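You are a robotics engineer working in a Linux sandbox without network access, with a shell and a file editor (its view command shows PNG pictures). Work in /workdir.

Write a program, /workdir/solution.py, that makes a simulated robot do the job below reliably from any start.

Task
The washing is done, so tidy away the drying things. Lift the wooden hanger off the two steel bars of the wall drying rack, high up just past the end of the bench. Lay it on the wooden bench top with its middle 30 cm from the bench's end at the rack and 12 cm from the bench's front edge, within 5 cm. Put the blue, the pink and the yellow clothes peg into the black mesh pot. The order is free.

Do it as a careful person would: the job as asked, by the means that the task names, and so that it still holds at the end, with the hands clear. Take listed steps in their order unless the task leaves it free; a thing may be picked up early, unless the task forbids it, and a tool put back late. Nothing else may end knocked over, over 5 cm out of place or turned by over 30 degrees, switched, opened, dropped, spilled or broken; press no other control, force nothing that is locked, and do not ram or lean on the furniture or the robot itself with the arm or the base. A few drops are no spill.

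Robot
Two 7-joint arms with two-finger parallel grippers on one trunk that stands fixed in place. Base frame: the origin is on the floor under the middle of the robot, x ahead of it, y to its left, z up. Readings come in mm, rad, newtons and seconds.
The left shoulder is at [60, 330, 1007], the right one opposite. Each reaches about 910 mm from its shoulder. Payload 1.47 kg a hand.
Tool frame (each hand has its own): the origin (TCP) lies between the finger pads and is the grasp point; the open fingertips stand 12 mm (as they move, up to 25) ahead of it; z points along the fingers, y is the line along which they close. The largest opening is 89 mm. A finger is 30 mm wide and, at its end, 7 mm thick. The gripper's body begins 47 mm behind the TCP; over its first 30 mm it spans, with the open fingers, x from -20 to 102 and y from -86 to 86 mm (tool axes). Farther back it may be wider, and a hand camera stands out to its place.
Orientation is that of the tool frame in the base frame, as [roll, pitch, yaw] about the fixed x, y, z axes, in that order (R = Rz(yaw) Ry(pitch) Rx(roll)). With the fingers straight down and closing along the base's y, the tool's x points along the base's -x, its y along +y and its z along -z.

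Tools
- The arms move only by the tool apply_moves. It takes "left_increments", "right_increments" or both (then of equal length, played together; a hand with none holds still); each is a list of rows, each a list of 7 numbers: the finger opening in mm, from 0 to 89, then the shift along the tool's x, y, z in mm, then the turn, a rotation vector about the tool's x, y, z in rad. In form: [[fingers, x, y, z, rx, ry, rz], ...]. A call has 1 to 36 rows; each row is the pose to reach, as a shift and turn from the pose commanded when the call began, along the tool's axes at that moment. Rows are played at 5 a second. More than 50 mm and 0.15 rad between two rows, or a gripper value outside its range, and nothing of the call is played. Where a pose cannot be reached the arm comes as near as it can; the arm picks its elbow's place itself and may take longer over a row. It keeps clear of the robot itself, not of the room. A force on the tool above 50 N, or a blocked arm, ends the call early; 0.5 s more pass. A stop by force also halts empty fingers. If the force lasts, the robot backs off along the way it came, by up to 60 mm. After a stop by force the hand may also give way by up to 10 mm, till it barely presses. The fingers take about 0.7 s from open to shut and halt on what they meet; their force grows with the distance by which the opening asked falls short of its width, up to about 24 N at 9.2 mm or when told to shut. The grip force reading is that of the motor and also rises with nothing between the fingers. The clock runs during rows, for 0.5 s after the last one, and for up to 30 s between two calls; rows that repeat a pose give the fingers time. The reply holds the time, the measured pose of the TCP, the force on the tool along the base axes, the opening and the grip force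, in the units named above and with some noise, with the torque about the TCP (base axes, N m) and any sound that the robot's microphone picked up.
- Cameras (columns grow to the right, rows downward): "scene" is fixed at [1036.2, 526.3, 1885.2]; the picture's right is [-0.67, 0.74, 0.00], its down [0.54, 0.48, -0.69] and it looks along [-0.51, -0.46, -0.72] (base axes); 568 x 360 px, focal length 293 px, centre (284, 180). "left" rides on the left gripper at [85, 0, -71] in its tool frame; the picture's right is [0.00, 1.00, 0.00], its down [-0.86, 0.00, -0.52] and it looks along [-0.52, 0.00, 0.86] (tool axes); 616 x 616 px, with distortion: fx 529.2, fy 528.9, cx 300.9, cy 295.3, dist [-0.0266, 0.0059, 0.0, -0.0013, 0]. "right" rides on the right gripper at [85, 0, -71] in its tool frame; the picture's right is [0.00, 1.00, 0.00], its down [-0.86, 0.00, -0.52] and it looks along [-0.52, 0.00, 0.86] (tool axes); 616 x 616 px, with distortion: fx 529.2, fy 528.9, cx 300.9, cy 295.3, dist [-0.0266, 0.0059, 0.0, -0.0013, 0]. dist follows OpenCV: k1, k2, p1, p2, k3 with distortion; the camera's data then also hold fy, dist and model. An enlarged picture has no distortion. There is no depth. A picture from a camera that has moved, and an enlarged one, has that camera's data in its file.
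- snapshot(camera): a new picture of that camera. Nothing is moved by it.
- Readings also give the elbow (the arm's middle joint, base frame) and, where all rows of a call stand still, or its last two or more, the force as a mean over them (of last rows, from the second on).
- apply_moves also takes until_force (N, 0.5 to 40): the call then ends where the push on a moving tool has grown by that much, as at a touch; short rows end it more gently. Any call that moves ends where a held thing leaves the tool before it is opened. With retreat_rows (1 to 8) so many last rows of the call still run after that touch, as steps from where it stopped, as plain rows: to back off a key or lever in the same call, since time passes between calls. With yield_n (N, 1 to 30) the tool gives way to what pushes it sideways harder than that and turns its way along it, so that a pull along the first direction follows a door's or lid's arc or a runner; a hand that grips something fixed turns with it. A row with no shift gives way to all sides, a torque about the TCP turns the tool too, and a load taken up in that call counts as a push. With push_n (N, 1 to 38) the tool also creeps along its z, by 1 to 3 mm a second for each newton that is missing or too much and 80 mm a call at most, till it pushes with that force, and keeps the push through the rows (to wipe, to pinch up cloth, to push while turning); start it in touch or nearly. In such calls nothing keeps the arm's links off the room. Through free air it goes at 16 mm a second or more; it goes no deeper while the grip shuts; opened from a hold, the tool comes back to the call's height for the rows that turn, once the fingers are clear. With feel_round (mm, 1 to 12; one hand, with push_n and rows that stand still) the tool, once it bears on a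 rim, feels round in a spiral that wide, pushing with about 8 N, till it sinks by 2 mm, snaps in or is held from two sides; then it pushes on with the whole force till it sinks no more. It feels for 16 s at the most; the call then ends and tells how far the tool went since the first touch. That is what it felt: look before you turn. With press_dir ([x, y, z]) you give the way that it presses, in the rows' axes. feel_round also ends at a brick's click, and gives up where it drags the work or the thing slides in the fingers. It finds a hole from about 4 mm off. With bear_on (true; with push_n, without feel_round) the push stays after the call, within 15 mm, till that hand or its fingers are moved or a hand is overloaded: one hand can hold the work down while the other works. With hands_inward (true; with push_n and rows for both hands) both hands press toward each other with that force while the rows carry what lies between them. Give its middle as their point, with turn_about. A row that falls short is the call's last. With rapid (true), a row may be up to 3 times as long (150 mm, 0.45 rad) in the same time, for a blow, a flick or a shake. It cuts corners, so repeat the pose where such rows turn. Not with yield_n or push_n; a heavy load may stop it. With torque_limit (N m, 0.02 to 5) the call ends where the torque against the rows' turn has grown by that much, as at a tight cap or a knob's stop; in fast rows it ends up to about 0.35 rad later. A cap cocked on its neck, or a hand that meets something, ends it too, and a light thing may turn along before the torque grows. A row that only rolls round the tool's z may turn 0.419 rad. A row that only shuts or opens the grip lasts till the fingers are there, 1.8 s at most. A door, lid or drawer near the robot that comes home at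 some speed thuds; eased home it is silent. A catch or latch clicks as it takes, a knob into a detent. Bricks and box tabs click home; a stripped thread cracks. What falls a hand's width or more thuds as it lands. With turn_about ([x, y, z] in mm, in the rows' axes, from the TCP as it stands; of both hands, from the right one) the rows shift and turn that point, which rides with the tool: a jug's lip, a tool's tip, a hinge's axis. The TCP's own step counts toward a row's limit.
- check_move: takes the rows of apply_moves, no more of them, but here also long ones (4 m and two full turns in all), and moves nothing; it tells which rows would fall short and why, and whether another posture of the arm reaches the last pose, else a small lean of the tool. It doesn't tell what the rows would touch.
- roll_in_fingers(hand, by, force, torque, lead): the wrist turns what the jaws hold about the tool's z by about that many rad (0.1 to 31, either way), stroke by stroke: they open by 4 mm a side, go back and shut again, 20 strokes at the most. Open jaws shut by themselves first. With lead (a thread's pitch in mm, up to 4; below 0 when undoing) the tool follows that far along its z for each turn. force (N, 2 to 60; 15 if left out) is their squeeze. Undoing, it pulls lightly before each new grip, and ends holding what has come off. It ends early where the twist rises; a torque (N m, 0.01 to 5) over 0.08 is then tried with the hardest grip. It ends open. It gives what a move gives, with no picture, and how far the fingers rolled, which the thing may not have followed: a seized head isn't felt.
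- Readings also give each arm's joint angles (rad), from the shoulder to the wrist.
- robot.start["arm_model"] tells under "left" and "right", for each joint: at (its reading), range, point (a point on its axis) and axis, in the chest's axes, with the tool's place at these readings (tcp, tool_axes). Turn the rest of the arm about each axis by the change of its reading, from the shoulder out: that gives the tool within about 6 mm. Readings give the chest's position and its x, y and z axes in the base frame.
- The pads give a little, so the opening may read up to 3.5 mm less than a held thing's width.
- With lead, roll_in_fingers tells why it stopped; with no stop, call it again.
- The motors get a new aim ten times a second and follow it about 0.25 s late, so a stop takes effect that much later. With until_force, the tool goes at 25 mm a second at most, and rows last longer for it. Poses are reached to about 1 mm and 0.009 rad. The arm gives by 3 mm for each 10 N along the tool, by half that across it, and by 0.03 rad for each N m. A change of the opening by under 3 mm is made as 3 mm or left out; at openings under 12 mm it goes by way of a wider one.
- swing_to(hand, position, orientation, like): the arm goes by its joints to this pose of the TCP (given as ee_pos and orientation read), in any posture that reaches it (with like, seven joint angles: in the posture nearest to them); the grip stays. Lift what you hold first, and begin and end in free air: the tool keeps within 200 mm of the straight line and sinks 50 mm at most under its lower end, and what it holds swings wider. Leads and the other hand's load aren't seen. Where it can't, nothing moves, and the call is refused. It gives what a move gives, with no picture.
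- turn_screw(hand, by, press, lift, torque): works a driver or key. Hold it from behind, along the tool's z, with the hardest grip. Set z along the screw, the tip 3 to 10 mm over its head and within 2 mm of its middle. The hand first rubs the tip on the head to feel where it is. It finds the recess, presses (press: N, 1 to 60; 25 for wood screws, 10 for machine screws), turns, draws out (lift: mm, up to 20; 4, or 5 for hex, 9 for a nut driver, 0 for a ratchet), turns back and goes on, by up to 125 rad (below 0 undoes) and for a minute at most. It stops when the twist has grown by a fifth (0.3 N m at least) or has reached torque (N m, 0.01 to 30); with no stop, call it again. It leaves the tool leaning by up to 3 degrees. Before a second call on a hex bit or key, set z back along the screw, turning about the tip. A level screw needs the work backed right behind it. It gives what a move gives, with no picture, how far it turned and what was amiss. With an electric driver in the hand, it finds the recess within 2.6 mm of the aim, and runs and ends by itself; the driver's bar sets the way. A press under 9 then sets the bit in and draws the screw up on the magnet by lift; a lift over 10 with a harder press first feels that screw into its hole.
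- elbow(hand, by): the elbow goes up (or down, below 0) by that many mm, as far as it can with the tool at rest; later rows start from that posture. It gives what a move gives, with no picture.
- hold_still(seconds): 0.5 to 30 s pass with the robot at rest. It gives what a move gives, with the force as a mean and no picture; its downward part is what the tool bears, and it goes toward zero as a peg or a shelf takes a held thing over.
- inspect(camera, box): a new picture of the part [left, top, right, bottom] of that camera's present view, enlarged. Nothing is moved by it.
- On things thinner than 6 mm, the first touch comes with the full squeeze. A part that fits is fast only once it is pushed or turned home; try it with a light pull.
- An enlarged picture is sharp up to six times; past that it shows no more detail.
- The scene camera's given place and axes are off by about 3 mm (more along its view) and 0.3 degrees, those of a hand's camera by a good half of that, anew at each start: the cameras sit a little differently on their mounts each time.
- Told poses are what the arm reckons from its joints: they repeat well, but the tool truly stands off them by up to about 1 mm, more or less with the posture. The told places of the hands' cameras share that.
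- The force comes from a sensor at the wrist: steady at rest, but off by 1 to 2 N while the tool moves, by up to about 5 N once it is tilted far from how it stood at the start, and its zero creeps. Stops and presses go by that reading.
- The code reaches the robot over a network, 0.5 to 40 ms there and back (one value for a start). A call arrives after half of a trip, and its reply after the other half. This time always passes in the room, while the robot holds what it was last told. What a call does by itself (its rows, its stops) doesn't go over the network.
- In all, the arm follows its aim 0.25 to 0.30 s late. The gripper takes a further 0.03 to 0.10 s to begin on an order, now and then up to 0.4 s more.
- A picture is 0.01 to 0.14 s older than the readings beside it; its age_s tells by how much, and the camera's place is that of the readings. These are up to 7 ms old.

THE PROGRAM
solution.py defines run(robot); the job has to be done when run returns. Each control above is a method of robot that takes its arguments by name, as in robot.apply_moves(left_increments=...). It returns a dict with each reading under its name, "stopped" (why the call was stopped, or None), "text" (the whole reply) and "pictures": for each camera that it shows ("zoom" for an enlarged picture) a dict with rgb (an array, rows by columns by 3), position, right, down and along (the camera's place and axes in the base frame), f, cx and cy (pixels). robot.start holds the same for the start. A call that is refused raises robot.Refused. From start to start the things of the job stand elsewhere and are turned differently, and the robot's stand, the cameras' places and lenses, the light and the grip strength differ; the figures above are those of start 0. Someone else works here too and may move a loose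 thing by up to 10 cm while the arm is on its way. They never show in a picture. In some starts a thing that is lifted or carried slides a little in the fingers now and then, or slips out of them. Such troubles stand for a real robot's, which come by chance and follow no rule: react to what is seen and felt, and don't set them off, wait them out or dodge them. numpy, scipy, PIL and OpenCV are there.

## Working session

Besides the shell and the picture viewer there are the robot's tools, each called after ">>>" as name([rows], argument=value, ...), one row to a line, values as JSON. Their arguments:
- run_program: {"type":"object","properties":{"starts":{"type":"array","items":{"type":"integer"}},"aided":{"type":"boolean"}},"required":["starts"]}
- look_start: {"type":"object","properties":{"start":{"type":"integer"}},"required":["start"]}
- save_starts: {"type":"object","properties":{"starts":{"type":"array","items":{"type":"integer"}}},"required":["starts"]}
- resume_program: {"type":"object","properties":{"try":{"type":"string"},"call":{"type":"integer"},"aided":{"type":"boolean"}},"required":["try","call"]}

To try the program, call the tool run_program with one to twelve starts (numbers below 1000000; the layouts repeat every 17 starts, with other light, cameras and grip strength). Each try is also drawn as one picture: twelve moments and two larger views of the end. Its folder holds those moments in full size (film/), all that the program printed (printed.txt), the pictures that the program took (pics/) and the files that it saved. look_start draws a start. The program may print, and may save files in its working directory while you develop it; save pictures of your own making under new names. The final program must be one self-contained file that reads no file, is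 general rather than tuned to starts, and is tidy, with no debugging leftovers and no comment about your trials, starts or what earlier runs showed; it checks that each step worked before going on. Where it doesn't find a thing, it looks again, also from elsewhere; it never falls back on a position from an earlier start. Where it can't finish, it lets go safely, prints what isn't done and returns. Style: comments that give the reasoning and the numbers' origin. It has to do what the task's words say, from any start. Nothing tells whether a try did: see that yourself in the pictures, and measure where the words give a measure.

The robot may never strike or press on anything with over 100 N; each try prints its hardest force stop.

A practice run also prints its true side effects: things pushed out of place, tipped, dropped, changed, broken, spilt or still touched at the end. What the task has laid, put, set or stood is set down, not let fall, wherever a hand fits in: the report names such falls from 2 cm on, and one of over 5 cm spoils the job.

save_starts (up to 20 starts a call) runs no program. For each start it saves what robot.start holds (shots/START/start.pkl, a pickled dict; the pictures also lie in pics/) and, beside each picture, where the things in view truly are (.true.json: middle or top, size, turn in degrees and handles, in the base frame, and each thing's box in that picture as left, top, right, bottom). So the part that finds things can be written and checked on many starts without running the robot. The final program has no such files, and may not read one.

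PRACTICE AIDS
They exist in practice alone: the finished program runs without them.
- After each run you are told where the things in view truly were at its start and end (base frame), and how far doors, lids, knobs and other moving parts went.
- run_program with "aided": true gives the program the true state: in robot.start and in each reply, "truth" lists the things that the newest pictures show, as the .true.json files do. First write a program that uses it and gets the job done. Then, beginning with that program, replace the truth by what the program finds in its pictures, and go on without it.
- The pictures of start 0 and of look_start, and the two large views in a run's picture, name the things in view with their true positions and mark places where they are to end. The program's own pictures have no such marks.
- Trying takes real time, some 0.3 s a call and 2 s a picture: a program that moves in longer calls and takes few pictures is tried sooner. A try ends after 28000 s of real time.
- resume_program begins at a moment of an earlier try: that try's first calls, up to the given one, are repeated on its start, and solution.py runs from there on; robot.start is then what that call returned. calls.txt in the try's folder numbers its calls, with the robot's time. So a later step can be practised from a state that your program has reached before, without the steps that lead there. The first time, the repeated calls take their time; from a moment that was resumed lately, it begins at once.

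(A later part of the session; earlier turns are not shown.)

```bash
cd /workdir && cat build.sh && ls && ls runs
```

```text
#!/bin/bash
cd /workdir
cat src/1_base.py src/2_see.py src/3_arm.py src/4_job.py > solution.py
if [ "$1" = dev ]; then cat dev.py $2 >> solution.py; fi
python3 -c "import solution" && wc -l solution.py
build.sh
cal.py
cstat.py
d1.txt
d2.txt
dbg.py
dev.py
dry.py
ds.py
ed.py
exp1.py
exp2.py
exp3.py
exp4.py
exp5.py
faults.py
geo.py
gl.pkl
gl.py
hc.py
hv.py
ih.py
lib0.py
mont.py
moved.py
pc.pkl
pc.py
pcp.py
pics
pot.pkl
reach.py
route.py
runs
shots
show.py
solution.py
src
start0
t1.py
t2.py
t22.py
t3.py
t4009.py
tb.py
tgl.py
th.py
thf.py
tih.py
tih2.py
tin.py
tlay.py
tmc.py
tmc2.py
tmc3.py
toff.py
tp.py
tpot.py
treach.py
tsee.py
tstuck.py
002_start0
002_start8
003_start0
004_start0
005_start0
006_start0
007_start1
007_start10
007_start12
007_start16
007_start2
007_start3
007_start4
007_start5
007_start6
007_start7
007_start8
007_start9
008_start0
008_start16
009_start0
009_start16
010_start1
010_start16
010_start2
010_start3
010_start4
010_start5
011_start23
011_start24
011_start25
011_start26
011_start27
011_start5
012_start28
012_start29
012_start30
012_start31
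012_start32
012_start33
012_start42
013_start1001
013_start1002
013_start1003
013_start1004
014_start1004
014_start1008
014_start1009
014_start1011
015_start1011
015_start2001
015_start2002
015_start2003
015_start2004
015_start2005
015_start2006
015_start2007
015_start2008
015_start2009
015_start2010
015_start2011
016_start3000
016_start3001
016_start3002
016_start3003
016_start3008
016_start3009
016_start3010
016_start3011
016_start3012
016_start3013
016_start3014
016_start3015
017_start3015
018_start4000
018_start4001
018_start4002
018_start4003
018_start4004
018_start4005
018_start4006
018_start4007
018_start4008
018_start4009
018_start4010
018_start4011
019_start4009
020_start4009
020_start5004
020_start5005
020_start5007
020_start5011
020_start5014
021_start5001
021_start5002
021_start5003
021_start5008
021_start5016
021_start5018
021_start5019
021_start5022
022_start5002
```

```bash
cd /workdir && cat src/1_base.py src/3_arm.py
```

```text
"""Put three clothes pegs into the mesh pot, then lay the hanger from the rack on the bench.

The left hand measures the bench and clears the pegs, which may lie where the hanger is to go.
The right hand, which starts beneath the rack, then fetches the hanger. Each thing is found in the
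hand cameras' pictures, looked at once more just before it is touched, and checked afterwards.

Lengths are in mm; a pose is a 4 x 4 matrix. The bench frame has its origin on the bench top, at
the corner of the front edge and the rack end: x runs toward the wall, y along the front edge.
"""
import itertools
from collections import Counter, namedtuple
from contextlib import contextmanager, suppress
from operator import itemgetter

import cv2
import numpy as np
from scipy.optimize import least_squares
from scipy.spatial.distance import cdist
from scipy.spatial.transform import Rotation

UP = np.array([0.0, 0.0, 1.0])
FIRST = itemgetter(0)       # ranks (score, thing) pairs

# The furniture as boxes (lowest and highest corner) in the bench frame, triangulated from pictures.
# Where the bench stands relative to the robot is measured each time.
BENCH_HEIGHT = 850.0
BENCH = ((0, 0, -BENCH_HEIGHT), (760, 1500, 0))
FURNITURE = (((325, 50, 0), (740, 640, 67)),             # the press, its dial and its open lid
             ((400, 60, 0), (740, 130, 78)),
             ((465, 100, 0), (740, 600, 490)),
             ((201, -737, 578), (217, -61, 594)),        # the rack's two bars and the arm that bears them
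             ((463, -737, 578), (479, -61, 594)),
             ((170, -80, 562), (760, -64, 578)),
             ((430, -650, 350), (495, -420, 600)))       # the towel on the far bar
RACK_CORNER = np.array([170.0, -61.0, 586.0])            # the part that the right arm has to go round
RACK_MIDDLE = np.array([340.0, -160.0, 595.0])           # between the bars' free ends, just over them

# The task: 12 cm from the front edge, 30 cm from the end, within 5 cm.
HANGER_GOAL = np.array([120.0, 300.0])
HANGER_TOLERANCE = 50.0
COLOURS = ("blue", "pink", "yellow")

# The things' own sizes, measured in pictures.
POT_RADIUS, POT_HEIGHT = 40.0, 98.0
PEG_HEIGHT = 10.0
PEG_BOX = ((-30, -14, 0), (30, 14, 28))                  # however it lies
HANGER_THICKNESS = 11.0
# Half of the hanger's wooden bow. The origin is the middle of the hanger's bounding box, x runs
# along the trouser bar and y toward the hook.
BOW_OUTER = np.array([(0, 25.5), (10, 25), (30, 18.4), (45, 10.4), (60, 2), (120, -31), (172, -58)])
BOW_INNER = np.array([(0, -14), (20, -14.5), (35, -17), (48, -21), (60, -27), (120, -57.4), (162, -77)])
TROUSER_BAR_Y, TROUSER_BAR_RADIUS, TROUSER_BAR_END = -89.0, 4.0, 163.0


class Trouble(Exception):
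    """A step did not work out; the message says how."""


class Slipped(Trouble):
    """The held thing has left the fingers."""


# ---------------------------------------------------------------- poses

def pose(position=(0, 0, 0), turn=(0, 0, 0)):
    """The pose with this position and rotation vector."""
    matrix = np.eye(4)
    matrix[:3, :3] = cv2.Rodrigues(np.array(turn, float))[0]
    matrix[:3, 3] = position
    return matrix


def turn_of(matrix):
    return Rotation.from_matrix(matrix[:3, :3]).as_rotvec()


def inverse(matrix):
    return np.linalg.inv(matrix)


def place(matrix, points):
    """Points given in a pose's own axes, in the axes that the pose is given in."""
    return np.asarray(points, float) @ matrix[:3, :3].T + matrix[:3, 3]


def raised(matrix, height):
    return pose(height * UP) @ matrix


def heading(matrix):
    return np.arctan2(matrix[1, 0], matrix[0, 0])


def gap(first, second):
    """Distance and angle between two poses."""
    step = inverse(first) @ second
    return np.linalg.norm(step[:3, 3]), np.linalg.norm(turn_of(step))


def pointing(azimuth, lean, sideways=0.0):
    """Tool attitude, in degrees: fingers down, camera toward the azimuth, then the fingers swung
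    by `lean` toward the camera's side and by `sideways` along their closing line."""
    azimuth, lean, sideways = np.radians([azimuth, lean, sideways])
    return (pose(turn=(0, 0, azimuth)) @ pose(turn=(sideways, 0, 0)) @ pose(turn=(0, -lean, 0))
            @ pose(turn=(np.pi, 0, 0)))


def pinch(azimuth, lean, sideways, depth):
    """Tool pose that pinches the origin, with the pads' lowest corner `depth` below it. An upright
    pad, 30 mm wide, bears with its middle; the more it leans, the nearer to that corner it bears."""
    attitude = pointing(azimuth, lean, sideways)
    corner = place(pointing(azimuth, 0), (lean / 4 - 15, 0, depth - 14 * abs(np.sin(np.radians(sideways)))))
    return pose(corner - place(attitude, (-15, 0, 25))) @ attitude


def grid(*axes):
    return np.stack(np.meshgrid(*axes, indexing="ij"), -1).reshape(-1, len(axes)).astype(float)


def span(half, step):
    return np.arange(-half, half + step / 2, step)


def circle(radius, height, count):
    angles = np.arange(count) * 2 * np.pi / count
    return np.column_stack([radius * np.cos(angles), radius * np.sin(angles), np.full(count, height)])


def fingertip(opening):
    """How far the tips stand ahead of the TCP. They swing on 55 mm links: 12 mm when wide open,
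    25 mm at an opening of 18 mm."""
    return np.sqrt(55.0 ** 2 - (opening / 2 - 9) ** 2) - 30.0


def finger_corners(opening, side):
    """Corners of one finger's pad (30 x 7 mm, 38 mm long) and of the links behind it."""
    tip, half = fingertip(opening), opening / 2
    section = ((half, tip), (half + 7, tip), (half + 12, tip - 30), (half + 32, tip - 58),
               (half + 42, tip - 80), (half, tip - 38))
    return np.array([(x, side * y, z) for y, z in section for x in (-15, 15)])


def hand_points(opening):
    """Points on the hand's skin, in tool axes: the fingers first, then the camera and the body."""
    parts = []
    for side in (-1, 1):
        corners = finger_corners(opening, side)[:10:2]
        outline = np.vstack([np.linspace(a, b, 6) for a, b in zip(corners, corners[1:])])
        parts += [outline + (shift, 0, 0) for shift in (0, 15, 30)]
    parts.append(grid(np.linspace(-20, 102, 9), span(45, 15), (-47, -77, -110)))
    parts += [circle(62, height, 20) for height in range(-100, -221, -20)]
    return np.vstack(parts)


def box_gap(points, low, high):
    """Distance of each point from a box; below 0 inside it."""
    beyond = np.maximum(np.subtract(low, points), np.subtract(points, high))
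    return np.linalg.norm(np.maximum(beyond, 0), axis=1) + np.minimum(beyond.max(1), 0)


# ---------------------------------------------------------------- arms

WRIST_REACH = 642.0         # shoulder to wrist: 649 mm stretched out, less the arm model's error
LINK_RADIUS = 55.0
ROW_TURN = 0.1              # rad a row, of the 0.15 allowed
ROWS_PER_CALL = 24          # so that a call's rotation vectors stay well short of half a turn
FAST, CARRYING = 36.0, 22.0     # mm a row


def steps_along(curve, step):
    """Poses along curve(0..1), no farther apart than a row may go."""
    rough = [curve(share) for share in np.linspace(0, 1, 9)]
    count = 8 * max(max(np.divide(gap(a, b), (step, ROW_TURN))) for a, b in zip(rough, rough[1:]))
    return [curve(share) for share in np.linspace(0, 1, int(count) + 2)[1:]]


def straight(start, end, step):
    turn = turn_of(inverse(start) @ end)
    return steps_along(lambda share: pose(share * (end - start)[:3, 3]) @ start @ pose(turn=share * turn), step)


def least_motion(jacobian, error):
    return jacobian.T @ np.linalg.solve(jacobian @ jacobian.T + 0.001 * np.eye(6), error)


class Arm:
    """One arm: its latest readings, its kinematics and its moves."""

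    def __init__(self, robot, side):
        self.robot, self.side = robot, side
        chest, model = pose(robot.start["chest position"]), robot.start["arm_model"][side]
        chest[:3, :3] = np.transpose(robot.start["chest axes"])
        self.zero = np.array(model["at"])
        self.limits = np.transpose(model["range"]) + [[0.05], [-0.05]]
        self.points = place(chest, model["point"])
        self.axes = np.array(model["axis"]) @ chest[:3, :3].T
        self.zero_tool = chest @ pose(model["tcp"], Rotation.from_matrix(np.transpose(model["tool_axes"])).as_rotvec())
        self.shoulder = self.points[1] * (1, 1, 0)
        self.read(robot.start)
        self.asked = min(self.opening, 89.0)

    def read(self, reply):
        self.tool = pose(reply[f"{self.side}_ee_pos"],
                         Rotation.from_euler("xyz", reply[f"{self.side}_orientation"]).as_rotvec())
        self.joints = np.array(reply[f"{self.side}_joint angles"])
        self.opening = reply[f"{self.side}_opening"]

    def chain(self, joints):
        """The tool's pose, and each joint's place and axis, at these joint angles."""
        moved, points, axes = np.eye(4), [], []
        for point, axis, angle in zip(self.points, self.axes, joints - self.zero):
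            points.append(place(moved, point))
            axes.append(moved[:3, :3] @ axis)
            turn = pose(turn=axis * angle)
            turn[:3, 3] = point - place(turn, point)
            moved = moved @ turn
        return moved @ self.zero_tool, np.array(points), np.array(axes)

    def follow(self, path, joints):
        """The joint angles along a path, by least joint motion as the robot does it; None if it fails."""
        points, postures = self.chain(self.joints)[1], []
        reach = max(WRIST_REACH, np.linalg.norm(points[4] - points[1]) + 3)     # it may begin at full stretch
        for target in path:
            for _ in range(30):
                tool, points, axes = self.chain(joints)
                error = np.r_[(target - tool)[:3, 3] / 300, turn_of(target @ inverse(tool))]
                if np.abs(error).max() < 0.003:
                    break
                jacobian = np.vstack([np.cross(axes, tool[:3, 3] - points).T / 300, axes.T])
                change = least_motion(jacobian, error)
                free = (joints + change > self.limits[0]) & (joints + change < self.limits[1])
                if not free.all():
                    change = least_motion(jacobian * free, error)
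                joints = np.clip(joints + change * min(1, 0.3 / np.abs(change).max()), *self.limits)
            else:
                return None
            if np.linalg.norm(points[4] - points[1]) > reach:
                return None
            postures.append(joints)
        return postures

    def links(self, joints):
        """Points along the middle of the arm. The forearm stands off the elbow, whose housing is wide."""
        _, points, axes = self.chain(joints)
        bend = points[4] + axes[4] * ((points[3] - points[4]) @ axes[4])
        lines = ((points[1], points[2]), (points[3] - 45 * axes[3], points[3] + 45 * axes[3]), (points[3], bend),
                 (bend, points[4]), (points[4], points[6]))
        return np.vstack([np.linspace(*line, 9) for line in lines])

    def azimuth(self, point):
        """Direction from the shoulder to a point, in degrees."""
        return np.degrees(np.arctan2(point[1] - self.shoulder[1], point[0] - self.shoulder[0]))

    def polar(self, tool):
        """A pose as seen from the shoulder: azimuth, radius, height, lean (two numbers) and roll.
        The roll is 0 with the camera outward, which is the middle of the wrist's range."""
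        azimuth = np.radians(self.azimuth(tool[:3, 3]))
        local = pose(turn=(0, 0, -azimuth)) @ pose(-self.shoulder) @ tool
        axis = np.cross(-UP, local[:3, 2])
        lean = axis * np.arccos(np.clip(-local[2, 2], -1, 1)) / max(np.linalg.norm(axis), 1e-9)
        return np.array([azimuth, local[0, 3], local[2, 3], *lean[:2], heading(pose(turn=-lean) @ local)])

    def from_polar(self, azimuth, radius, height, lean_x=0.0, lean_y=0.0, roll=0.0):
        return (pose(self.shoulder, (0, 0, azimuth)) @ pose((radius, 0, height), (lean_x, lean_y, 0))
                @ pointing(np.degrees(roll), 0))

    def arc(self, start, joints, end, step):
        """(path, joint angles) round the shoulder from one pose to another; None if there is none.
        The hand rolls through camera-outward, or the short way if the wrist is wound past half a turn."""
        first, last = self.polar(start), self.polar(end)
        windings = (0, -np.sign(first[5])) if abs(first[5]) > 2.5 else (0,)
        for winding in sorted(windings, key=lambda turns: abs(first[5] + 2 * np.pi * turns)):
            begin = first + (0, 0, 0, 0, 0, 2 * np.pi * winding)
            path = steps_along(lambda share: self.from_polar(*(begin + share * (last - begin))), step)
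            postures = self.follow(path, joints)
            if postures:
                return path, postures
        return None

    def play(self, path, touch=None):
        """Go along a path. With `touch` (N) it ends on contact, and tells whether there was any."""
        options = {"until_force": touch} if touch else {}
        path = path + path[-1:] * 2                    # the arm comes to rest before anything is read
        for first in range(0, len(path), ROWS_PER_CALL):
            steps = [inverse(self.tool) @ target for target in path[first:first + ROWS_PER_CALL]]
            rows = [np.r_[self.asked, step[:3, 3], turn_of(step)].tolist() for step in steps]
            reply = self.robot.apply_moves(**{f"{self.side}_increments": rows}, **options)
            self.read(reply)
            stopped = reply["stopped"] or ""
            if "left the tool" in stopped:
                raise Slipped("it slipped out of the fingers")
            if "as was asked" in stopped:
                return True
            if stopped:
                raise Trouble(f"the {self.side} arm was stopped: {stopped}")
            distance, angle = gap(self.tool, path[first + len(rows) - 1])
            if distance > 15 or angle > 0.08:
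                raise Trouble(f"the {self.side} arm fell short by {distance:.0f} mm and {angle:.2f} rad")
        return False

    def move(self, target, step=FAST, touch=None):
        return self.play(straight(self.tool, target, step), touch)

    def swing(self, target, like):
        """Go by the joints to a pose, in the posture nearest to these joint angles. The robot does not
        find a way each time; the arm then stays as it is."""
        angles = Rotation.from_matrix(target[:3, :3]).as_euler("xyz")
        for _ in range(5):
            with suppress(self.robot.Refused):
                reply = self.robot.swing_to(hand=self.side, position=target[:3, 3].tolist(),
                                            orientation=angles.tolist(), like=list(like))
                self.read(reply)
                if reply["stopped"]:
                    raise Trouble(f"the {self.side} arm was stopped: {reply['stopped']}")
                return

    def grip(self, opening):
        """Set the fingers and give them a second to get there."""
        self.asked = float(np.clip(opening, 0, 89))
        self.play([self.tool] * 3)

    def holding(self):
        """Told to shut, yet kept apart. The thinnest thing here, a peg on its side, is 10 mm."""
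        return self.asked == 0 and self.opening > 5

    def look(self):
        return View(self.robot.snapshot(camera=self.side)["pictures"][self.side], self.tool, self.opening)
```

```bash
cd /workdir && cat src/4_job.py
```

```text
# ---------------------------------------------------------------- the job

TRIES = 6                   # for each thing
TOUCH = 4.0                 # N: twice what the force reading wanders by while the tool moves
SHIFT = 8.0                 # two looks at a thing agree better than this, unless it has been moved
HOVER = 135.0               # over a grip on the bench: fingers and load clear the 98 mm pot
# From 530 mm up the camera covers 600 mm, so each spot along the bench is in two pictures or more.
SURVEY = ((70, 60), (70, 210), (70, 360), (70, 510))
WIDER_SURVEY = ((70, 660), (190, 500), (210, 350), (220, 200), (-30, 130))
# How firmly a fit holds the hanger to its guess: along x, y, z and about them.
FREE = np.array([0.02, 0.02, 0.05, 0.1, 0.1, 0.02])
LYING = np.array([0.02, 0.02, 50, 50, 50, 0.02])

# Joint angles that raise the right hand with the elbow drawn back. Left to itself, the elbow may
# come round on the rack's side.
ELBOW_BACK = (0.3, -0.5, 0.4, 1.0, -0.4, 1.8, 0.4)
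ELBOW_UP = (-0.7, -0.2, 0.0, 1.55, 0.0, 1.75, 0.0)      # the left arm where it waits, all in one plane

Grip = namedtuple("Grip", "pose opening")       # the tool's pose in the thing's axes


class Job:
    """What is known of the room, and the steps that change it."""

    def __init__(self, robot):
        self.left, self.right = Arm(robot, "left"), Arm(robot, "right")
        self.failures = (Trouble, robot.Refused)
        self.bench = pose((270, 0, BENCH_HEIGHT), (0, 0, -np.pi / 4))       # only where the search begins
        self.pot = None
        self.hanger = None
        self.rack_empty = False
        self.pegs = {}          # those on the bench, by colour
        self.potted = set()
        self.begun, self.in_vain = [], []       # tool poses: the grip under way, and those that came to nothing

    # ------------------------------------------------------------ getting about

    def clearance(self, points, ignore=()):
        """Least distance from the points to the furniture and to the things that are known."""
        local = place(inverse(self.bench), points)
        gaps = [("furniture", box_gap(local, *box)) for box in FURNITURE] + [("bench", box_gap(local, *BENCH))]
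        gaps += [(colour, box_gap(place(inverse(peg.pose), points), *PEG_BOX)) for colour, peg in self.pegs.items()]
        if self.pot is not None:
            offsets = points - self.pot[:3, 3]
            section = np.column_stack([np.linalg.norm(offsets[:, :2], axis=1), offsets[:, 2]])
            gaps.append(("pot", box_gap(section, (-POT_RADIUS, 0), (POT_RADIUS, POT_HEIGHT))))
        if self.hanger is not None and "hanger" not in ignore:
            gaps.append(("hanger", cdist(points, place(self.hanger, HANGER_POINTS)) - HANGER_THICKNESS / 2))
        return min(distances.min() for name, distances in gaps if name not in ignore)

    def link_room(self, arm, joints):
        return self.clearance(arm.links(joints)) - LINK_RADIUS

    def room(self, arm, tool, joints, load):
        """The clearance of a whole arm, with the points of what it holds (in tool axes)."""
        hand = place(tool, np.vstack([hand_points(arm.opening), *load]))
        return min(self.clearance(hand), self.link_room(arm, joints))

    def in_lane(self, tool):
        """A pose of the right hand, swung round the shoulder to 35 degrees off the rack. There it can
        change height with 100 mm to spare."""
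        lane = self.right.azimuth(place(self.bench, RACK_CORNER)) + 35
        return self.right.from_polar(np.radians(lane), *self.right.polar(tool)[1:])

    def route(self, arm, target, load=(), step=FAST):
        """(path, last joint angles) of a clear way to the target, round the rack if need be; else None."""
        ways = [[target]]
        if arm is self.right:
            leave, enter = self.in_lane(arm.tool), self.in_lane(target)
            ways += [[leave, target], [leave, enter, target]]
        needed = min(12, self.room(arm, arm.tool, arm.joints, load) - 3)        # it may begin in a tight spot
        for stops in ways:
            path, postures = [arm.tool], [arm.joints]
            for stop in stops:
                leg = arm.arc(path[-1], postures[-1], stop, step)
                if leg is None:
                    break
                path, postures = path + leg[0], postures + leg[1]
            else:
                if all(self.room(arm, *state, load) > needed for state in zip(path, postures)):
                    return path[1:], postures[-1]
        return None

    def reaches(self, arm, first, *further, load=()):
        """Whether the arm gets to the first pose, and from there straight on through the others."""
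        way = self.route(arm, first, load)
        if way is None:
            return False
        path = [step for a, b in zip((first, *further), further) for step in straight(a, b, FAST)]
        postures = arm.follow(path, way[1])
        return postures is not None and all(self.link_room(arm, joints) > 12 for joints in postures)

    def go(self, arm, target, load=()):
        way = self.route(arm, target, load, CARRYING if load else FAST)
        if way is None:
            raise Trouble(f"the {arm.side} arm has no clear way")
        arm.play(way[0])

    def waiting_place(self, arm):
        """The left hand waits beside the robot; the right one beneath the rack, its wrist 60 mm clear."""
        return arm.from_polar(0.9, 400, 1200) if arm is self.left else arm.from_polar(0, 370, 1045)

    def park(self, arm):
        if gap(arm.tool, self.waiting_place(arm))[0] > 10:
            self.go(arm, self.waiting_place(arm))

    def unwind(self):
        """Over many moves the left upper arm creeps round its own axis, toward the joints' limits; and
        no path leads out of a fully straight elbow. A move by the joints mends both."""
        arm = self.left
        if abs(arm.joints[2]) > 1.1 or self.route(arm, self.waiting_place(arm)) is None:
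            with suppress(Trouble):
                self.park(arm)
            arm.swing(self.waiting_place(arm), ELBOW_UP)

    def withdraw(self, arm):
        """Lift an empty hand clear of the things on the bench."""
        height = BENCH_HEIGHT + HOVER + 25 - arm.tool[2, 3]
        if height > 5:
            arm.move(raised(arm.tool, height))

    def set_down(self, arm, target):
        """Lower what is held to the target, or until it touches; let go and lift the hand."""
        arm.move(raised(target, -4), touch=TOUCH)
        arm.grip(max(arm.opening + 16, 40))
        arm.move(raised(arm.tool, 35))
        self.withdraw(arm)

    # ------------------------------------------------------------ looking

    def look_down(self, point, height):
        """A picture from straight above a point: square to the bench if the arm can, else from lower
        down. The camera looks 31.2 degrees off the fingers."""
        arm = self.left
        for lower, azimuth in itertools.product((0, 70, 140), (np.degrees(heading(self.bench)), arm.azimuth(point))):
            attitude = pointing(azimuth, 31.2)
            viewpoint = pose(point + (height - lower) * UP - place(attitude, (85, 0, -71))) @ attitude
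            if self.reaches(arm, viewpoint):
                self.go(arm, viewpoint)
                return arm.look()
        raise Trouble("a viewpoint is out of reach")

    def sweep(self, spots):
        """Pictures from over these spots of the bench, as far as the arm gets there."""
        views = []
        for spot in spots:
            try:
                views.append(self.look_down(place(self.bench, (*spot, 0)), 530))
            except self.failures as trouble:
                print(f"One picture fewer: {trouble}.")
        return views

    def measure_bench(self):
        """Find the bench frame; returns the pictures, which also show the things."""
        views = []
        for spots in (SURVEY, ((0, -20), (150, 130), (-60, 280))):
            views += self.sweep(spots)
            found = find_bench(views, self.bench) if views else None
            if found is not None:
                self.bench = found
                return views
        raise Trouble("the bench's corner was not found")

    def on_free_top(self, point):
        """Whether a point is on the strip in front of the press, and neither in the pot nor on the
        hanger, whose gloss can look pink."""
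        x, y, _ = place(inverse(self.bench), point)
        in_pot = self.pot is not None and np.linalg.norm((point - self.pot[:3, 3])[:2]) < POT_RADIUS
        on_hanger = self.hanger is not None and cdist([point], place(self.hanger, HANGER_POINTS)).min() < 22
        return -25 < x < 325 and -25 < y < 900 and not in_pot and not on_hanger

    def notice_pot(self, view):
        """Take in the pot if it is in view. A stray match scores about 0.3, the pot about 0.7, and 0.5
        half hidden; that will do where it is known to stand."""
        score, found = find_pot(view, self.bench, np.arange(16, 310, 4), np.arange(16, 860, 4))
        known = self.pot is not None and gap(self.pot, found)[0] < SHIFT
        if score < (0.38 if known else 0.52):
            return False
        self.pot = found
        return True

    def notice(self, view):
        """Take in the pot and the pegs that a picture shows; returns the colours of those pegs."""
        self.notice_pot(view)
        seen = {colour: find_peg(view, colour, BENCH_HEIGHT, self.on_free_top, self.pegs.get(colour))
                for colour in COLOURS if colour not in self.potted}
        seen = {colour: peg for colour, peg in seen.items() if peg is not None}
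        self.pegs.update(seen)
        return set(seen)

    def notice_hanger(self, views):
        """Take in the hanger if it lies on the bench."""
        level = raised(self.bench, HANGER_THICKNESS / 2)
        share, found = max((find_hanger(view, level, np.arange(0, 330, 12), np.arange(0, 750, 12), LYING)
                            for view in views), key=FIRST, default=(0, None))
        if share > 0.5:
            self.hanger = fit_hanger(views, found, LYING, (6, 4, 3))[1]

    def look_into_pot(self):
        view = self.look_down(self.pot[:3, 3], 300)
        return colours_in_pot(view, self.pot) if self.notice_pot(view) else set()

    def survey(self, views=None):
        """Find everything on the bench afresh, from further viewpoints while something is missing."""
        self.park(self.right)
        with suppress(*self.failures):          # the viewpoints can mostly be reached without this
            self.withdraw(self.left)
            self.unwind()
        views = views or self.sweep(SURVEY)
        potted, self.potted, self.pegs, self.pot, self.hanger = self.potted, set(), {}, None, None
        for further in (WIDER_SURVEY, ()):
            for view in views:
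                self.notice_pot(view)
            self.notice_hanger(views)
            for view in views:
                self.notice(view)
            self.potted = potted - set(self.pegs)
            if self.pot is not None and self.missing_pegs():
                self.potted |= self.look_into_pot() & self.missing_pegs()
            if not (self.pot is None or self.missing_pegs() or self.rack_empty and self.hanger is None):
                break
            views = self.sweep(further)

    def missing_pegs(self):
        return set(COLOURS) - set(self.pegs) - self.potted

    # ------------------------------------------------------------ gripping

    def choose_grip(self, arm, name, thing, options, lift):
        """The cheapest of the (cost, Grip) options that the arm reaches with room for the hand.
        Little room and much wrist roll add to the cost, and so does having been tried in vain.
        There has to be reach to spare, as a closer look may still shift the grip."""
        ranked = []
        for cost, grip in options:
            tool = thing @ grip.pose
            room = min(self.clearance(place(raised(tool, height), hand_points(grip.opening)), (name, "bench"))
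                       for height in (0, 15))
            if room > 3:
                in_vain = sum(np.less(gap(tool, earlier), (20, 0.45)).all() for earlier in self.in_vain)
                ranked.append((cost + max(0, 15 - room) / 2 + abs(arm.polar(tool)[5]) + 2 * in_vain, grip))
        for _, grip in sorted(ranked, key=FIRST):
            tool = thing @ grip.pose
            if self.reaches(arm, raised(tool, lift), raised(tool, lift + SHIFT), tool):
                self.begun = [tool]
                return grip
        raise Trouble("no grip on it is within reach and clear of the other things")

    def close_on(self, arm, target, widths):
        """Go down to the grip and shut the fingers; let go again unless they measure one of the widths."""
        opening = arm.asked
        if arm.move(target, touch=TOUCH) and gap(arm.tool, target)[0] > 3:
            arm.move(raised(arm.tool, 35))
            raise Trouble("the hand touched something on its way down")
        arm.grip(0)
        width = arm.opening
        if not widths[0] < width < widths[1]:
            arm.grip(opening)
            arm.move(raised(arm.tool, 35))
            raise Trouble(f"the fingers shut to {width:.0f} mm")
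        self.begun = []

    @contextmanager
    def carrying(self, arm, load, lift, step):
        """Lift what was just gripped. If a step then fails, it is set back where it was taken from."""
        taken_at = arm.tool
        try:
            arm.move(raised(taken_at, lift), step)
            yield
        except self.failures:
            if arm.holding():
                self.begun = [taken_at]
                if np.linalg.norm((arm.tool - taken_at)[:2, 3]) > SHIFT:
                    self.go(arm, raised(taken_at, lift), [load])
                self.set_down(arm, taken_at)
            elif gap(arm.tool, taken_at)[0] < lift:     # lost while lifting: get clear of it
                arm.move(raised(taken_at, lift))
            raise

    def let_go(self, arm):
        """The last resort for a thing that could not be set back is the bench top beneath the hand."""
        if not self.on_free_top(arm.tool[:3, 3]):
            raise Trouble(f"the {arm.side} hand keeps its load, as there is nothing beneath to set it on")
        self.set_down(arm, raised(arm.tool, BENCH_HEIGHT + fingertip(arm.opening) - arm.tool[2, 3]))

    # ------------------------------------------------------------ pegs

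    @staticmethod
    def peg_grips():
        """Across the V at its middle, the tips 2 mm over the bench. Upright is best. Leaning along
        the peg adds reach; a grip askew turns the peg as it shuts; a sideways lean lifts one pad.
        A slight lean toward the handles is left out: the pads' lower edges would ride up on the V."""
        ends_and_leans = ((0, 0), (0, 42), (0, 56), (180, 0), (180, 14), (180, 28), (180, 42), (180, 56))
        return [(lean / 15 + abs(askew) / 6 + abs(sideways) / 1.5,
                 Grip(raised(pinch(end + askew, lean, sideways, 3), 5), 44 + 0.7 * abs(askew)))
< truncated lines 295-302 >
... self.pegs[colour].pose, self.peg_grips(), HOVER)
            arm.asked = grip.opening
            target = self.pegs[colour].pose @ grip.pose
            self.go(arm, raised(target, HOVER))
            for height in (HOVER, 40):
                if height < HOVER and arm.move(raised(target, height), touch=TOUCH):
                    raise Trouble("the hand touched something on its way down")
                if colour not in self.notice(arm.look()):
                    raise Trouble("it is no longer where it was seen")
                planned, target = target, self.pegs[colour].pose @ grip.pose
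                distance, angle = gap(planned, target)
                room = self.clearance(place(target, hand_points(grip.opening)), (colour, "bench"))
                if distance > SHIFT or angle > 0.15 or room < 1:
                    self.withdraw(arm)
                    break
            else:
                arm.move(raised(target, 15), touch=TOUCH)
                self.close_on(arm, target, (5, 32))
                return self.as_held(self.pegs[colour])
        raise Trouble("it keeps changing its place")

    def as_held(self, peg):
        """A peg just gripped, in the tool's axes: the pads have centred it and turned it their way."""
        across = (inverse(peg.pose) @ self.left.tool)[:2, 1]
        held = inverse(self.left.tool) @ peg.pose @ pose(turn=(0, 0, -np.arctan(across[0] / across[1])))
        return peg._replace(pose=pose((0, -held[1, 3], 0)) @ held)

    def peg_in_hand(self, view, colour, peg):
        """The held peg, in the tool's axes, as the picture shows it; it may have slid."""
        arm = self.left
        if not arm.holding():
            raise Slipped("it slipped out of the fingers")
        found = find_held_peg(view, colour, peg._replace(pose=arm.tool @ peg.pose))
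        return found._replace(pose=inverse(arm.tool) @ found.pose)

    def in_pot(self, load, lean):
        """(tool pose, depth) with the load and the fingers as deep in the pot as they fit, opened too.
        The mouth is 36 mm in radius and a peg alone takes 32; the rest is kept for errors."""
        attitude = pointing(self.left.azimuth(self.pot[:3, 3]), lean)
        load, hand = place(attitude, load), place(attitude, hand_points(self.release_opening()))
        lowest = min(load[:, 2].min(), hand[:, 2].min())
        for depth in range(44, 0, -2):
            inside = np.vstack([load, hand[hand[:, 2] < lowest + depth + 3]])
            centre, radius = cv2.minEnclosingCircle(inside[:, :2].astype(np.float32))
            if radius < 32.5:
                break
        return pose(self.pot[:3, 3] + (-centre[0], -centre[1], POT_HEIGHT - depth - lowest)) @ attitude, depth

    def release_opening(self):
        """Wide enough for a peg's handles, 28 mm, to pass."""
        return max(self.left.opening + 8, 32)

    def drop_in_pot(self, colour, peg):
        """Centre the peg over the pot by pictures that show both, lower it in and let go."""
        arm = self.left

        def over(target, height):
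            """Higher up and, if the hand leans, also farther back, so that the peg does not hide the pot."""
            return pose(-(height + 20) * target[:3, 2] * (1.2, 1.2, 0)) @ raised(target, height)

        for _ in range(4):
            for lean in range(0, 61, 10):               # a lean only where an upright hand does not reach
                target, depth = self.in_pot(peg.skin(), lean)
                if self.reaches(arm, over(target, depth + 70), raised(target, depth + 8), target, load=[peg.skin()]):
                    break
            else:
                raise Trouble("the pot is out of reach")
            hover = over(target, depth + 70)
            self.go(arm, hover, [peg.skin()])
            for height in (70, 25):
                if height < 70:
                    arm.move(over(target, depth + height), CARRYING)
                view = arm.look()
                peg = self.peg_in_hand(view, colour, peg)
                if not self.notice_pot(view):
                    self.search_pot()
                    break
                planned, (target, depth) = target, self.in_pot(peg.skin(), lean)
                if np.linalg.norm((target - planned)[:2, 3]) > SHIFT:
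                    break
            else:
                arm.move(raised(target, depth + 8), CARRYING)
                if arm.move(target, touch=TOUCH - 1):
                    arm.move(raised(arm.tool, 3))
                arm.grip(self.release_opening())
                arm.move(raised(target, depth + 8), CARRYING)
                arm.move(hover)
                return
        raise Trouble("the pot keeps changing its place")

    def search_pot(self):
        """Look for the pot from higher up, the peg still in hand."""
        last = self.pot[:3, 3]
        for point in (last, *place(self.bench, [(120, y, 0) for y in (550, 350, 150)])):
            if self.notice_pot(self.look_down(point, 450)):
                return
        raise Trouble("the pot was not found")

    def put_away(self, colour):
        peg = self.pick_peg(colour)
        del self.pegs[colour]
        with self.carrying(self.left, peg.skin(), HOVER, CARRYING):
            self.drop_in_pot(colour, peg)
        if colour not in self.look_into_pot():
            raise Trouble("it does not show in the pot")
        self.potted.add(colour)

    # ------------------------------------------------------------ hanger

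    @staticmethod
    def hanger_grips(best_lean, depths, spots=(65,)):
        """Across one arm of the bow, at these distances from its middle; the deepest is the safest.
        At 65 mm it runs at 27 degrees between parallel flanks, so the pads bear along a line and it
        cannot swivel. Further in they bear on points; further out its weight turns it in the grip."""
        options = []
        for x, depth, side in itertools.product(spots, depths, (-1, 1)):
            y = np.mean([np.interp(x, *edge.T) for edge in (BOW_OUTER, BOW_INNER)])
            inward = 90 + (90 - min(27, x / 2)) * side
            options += [(depths[0] - depth + abs(lean - best_lean) / 8,
                         Grip(pose((x * side, y, 0)) @ pinch(inward, lean, 0, depth), 54))
                        for lean in (0, 15, 30, 40, *range(47, 60, 2))]
        return options

    def look_on_rack(self):
        """Find the hanger from in front of the near bar, and from further along it if need be."""
        arm = self.right
        viewpoints = {along: self.bench @ pose(RACK_MIDDLE + (-150, along - 15, 95)) @ pointing(13, 60)
                      for along in (0, -90, 50)}
        arm.asked = 89.0                        # shut fingers would hide the near half of it
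        self.go(arm, self.in_lane(arm.tool))
        arm.swing(self.in_lane(viewpoints[0]), ELBOW_BACK)
        for along, viewpoint in viewpoints.items():
            if not self.reaches(arm, viewpoint):
                continue
            self.go(arm, viewpoint)
            view = arm.look()
            share, found = find_hanger(view, self.bench @ pose(RACK_MIDDLE + (0, along, 0)),
                                       span(104, 8), span(136, 8), FREE)
            if share > 0.6:
                self.hanger = found
                return [view]
        self.rack_empty = True
        raise Trouble("it is not on the rack")

    def pick_hanger(self, arm, views, options, lift, stiffness):
        """Look again from over the grip, beginning anew if the hanger has moved, and grip it.
        Returns the hanger's pose in the tool's axes."""
        for _ in range(4):
            grip = self.choose_grip(arm, "hanger", self.hanger, options, lift)
            arm.asked = grip.opening
            planned = self.hanger @ grip.pose
            self.go(arm, raised(planned, lift))
            view = arm.look()
            share, found = find_hanger(view, self.hanger, span(112, 8), span(112, 8), stiffness, span(40, 8))
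            if share < 0.6:
                raise Trouble("it is no longer where it was seen")
            if gap(planned, found @ grip.pose)[0] > SHIFT:
                self.hanger, views = found, []
                continue
            self.hanger = fit_hanger(views + [view], found, stiffness, (6, 4, 3))[1]
            target = self.hanger @ grip.pose
            arm.move(raised(target, 25), touch=TOUCH)
            self.close_on(arm, target, (20, 44))
            return inverse(arm.tool) @ self.hanger
        raise Trouble("it keeps changing its place")

    def pick_from_rack(self, lift):
        """Grip the hanger on the rack. Only a leaning hand reaches it. The least lean is best, as more
        would straighten the wrist at the bench, where the elbow then swings wide. The pads can pass
        under the bow here, by as much as leaves it a mere 10 mm to sink when it is let go."""
        arm, views, grips = self.right, self.look_on_rack(), self.hanger_grips(47, (16, 12))
        try:
            self.choose_grip(arm, "hanger", self.hanger, grips, lift)
        except Trouble:
            # The near bar is in the way. A grip further in will do to slide it back to the rack's middle.
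            held = self.pick_hanger(arm, views, self.hanger_grips(47, (9,), (52, 40, 28)), lift, FREE)
            off_middle = RACK_MIDDLE[0] - place(inverse(self.bench), self.hanger[:3, 3])[0]
            arm.move(pose(off_middle * self.bench[:3, 0]) @ arm.tool, 8, touch=TOUCH)
            self.hanger, views = arm.tool @ held, []
            self.set_down(arm, arm.tool)
        return self.pick_hanger(arm, views, grips, lift, FREE)

    def hanger_in_hand(self, arm, held):
        """The hanger's pose in the tool's axes, as a picture shows it; it may have sagged in the fingers."""
        view = arm.look()
        if not arm.holding():
            raise Slipped("it slipped out of the fingers")
        for sag in (0, 0.15, 0.3, 0.5, 0.75):
            share, found = fit_hanger([view], arm.tool @ pose(turn=(0, -sag, 0)) @ held, 3 * FREE, (14, 8, 4, 3))
            if share > (0.8 if sag else 0.6):
                return inverse(arm.tool) @ found
        return held

    def laying_pose(self, arm, held):
        """The tool's pose that lays the hanger level and near its goal, clear of the pot, the press and
        the bench's edges. It stays within 25 of the 50 mm allowed, and along the edge if it can."""
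        load, hand = place(held, HANGER_POINTS), hand_points(54)
        shifts = [shift for shift in grid(span(24, 8), span(24, 8)) if np.linalg.norm(shift) < 26]

        def option(shift, yaw):
            lying = pose((*(HANGER_GOAL + shift), HANGER_THICKNESS / 2), (0, 0, np.radians(yaw)))
            tool = self.bench @ lying @ inverse(held)
            tool = raised(tool, max(0, BENCH_HEIGHT - place(tool, hand)[:, 2].min()))
            room = self.clearance(place(tool, np.vstack([load, hand[::3]])), ("bench",))
            overhang = max(0, 10 - place(lying, HANGER_POINTS)[:, :2].min())
            cost = (np.linalg.norm(shift) / 8 + abs(yaw % 180 - 90) / 10 + overhang / 8 + max(0, 25 - room) / 3
                    + abs(arm.polar(tool)[5]))
            return cost if room > 5 else np.inf, tool

        options = [min((option(shift, yaw) for shift in shifts), key=FIRST) for yaw in range(0, 360, 6)]
        for cost, tool in sorted(options, key=FIRST):
            if cost < np.inf and self.reaches(arm, raised(tool, HOVER), tool, load=[load]):
                return tool
        raise Trouble("there is no clear way to lay it at its place")

    def lay_hanger(self, arm, held):
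        """Carry the hanger over its goal, look at it and at the pot again, and lay it down; returns its pose."""
        held = self.hanger_in_hand(arm, held)
        self.go(arm, raised(self.laying_pose(arm, held), HOVER), [place(held, HANGER_POINTS)])
        self.notice_pot(arm.look())
        held = self.hanger_in_hand(arm, held)
        target = self.laying_pose(arm, held)
        self.go(arm, raised(target, HOVER), [place(held, HANGER_POINTS)])
        self.set_down(arm, target)
        self.rack_empty = True
        return target @ held

    def move_hanger(self):
        """Fetch the hanger from the rack with the right hand, or shift it on the bench with the left."""
        if self.hanger is None:
            arm, lift = self.right, 40          # the rack is too high for more
            self.park(self.left)
            held = self.pick_from_rack(lift)
        else:
            # On the bench the tips go to within 1 mm of the top, as the flanks are rounded.
            arm, lift = self.left, HOVER
            held = self.pick_hanger(arm, [], self.hanger_grips(0, (4.5,)), lift, LYING)
        last_place, self.hanger = self.hanger, None     # in the hand it is no obstacle
        try:
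            with self.carrying(arm, place(held, HANGER_POINTS), lift, 8):
                last_place = self.lay_hanger(arm, held)
        finally:
            self.hanger = last_place

    def hanger_miss(self):
        """How far the hanger's middle is from its goal."""
        if self.hanger is None:
            return np.inf
        return np.linalg.norm(place(inverse(self.bench), self.hanger[:3, 3]) - (*HANGER_GOAL, 0))

    # ------------------------------------------------------------ the whole

    def work(self):
        self.survey(self.measure_bench())
        tries = Counter()
        while True:
            due = [colour for colour in self.pegs if self.pot is not None and tries[colour] < TRIES]
            # 15 of the 50 mm are kept back for the errors in measuring the bench and the hanger.
            if not due and self.hanger_miss() > HANGER_TOLERANCE - 15 and tries["hanger"] < TRIES:
                due = ["hanger"]
            if not due:
                return
            thing = min(due, key=tries.__getitem__)
            tries[thing] += 1
            try:
                if thing != "hanger":
                    self.put_away(thing)
                    continue
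                self.move_hanger()
            except self.failures as trouble:
                print(f"The {thing}{'' if thing == 'hanger' else ' peg'}: {trouble}.")
                self.begun, self.in_vain = [], self.in_vain + self.begun
                for arm in filter(Arm.holding, (self.left, self.right)):
                    self.let_go(arm)
            self.survey()

    def report(self):
        undone = [f"the {colour} peg is not in the pot" for colour in COLOURS if colour not in self.potted]
        if self.hanger_miss() > HANGER_TOLERANCE:
            undone.append("the hanger does not lie at its place")
        print("Not done: " + "; ".join(undone) + "." if undone else
              f"Done: the pegs are in the pot, and the hanger lies {self.hanger_miss():.0f} mm from its goal.")


def run(robot):
    job = Job(robot)
    try:
        job.work()
    except job.failures as trouble:
        print(f"Stopped: {trouble}.")
    job.report()
```

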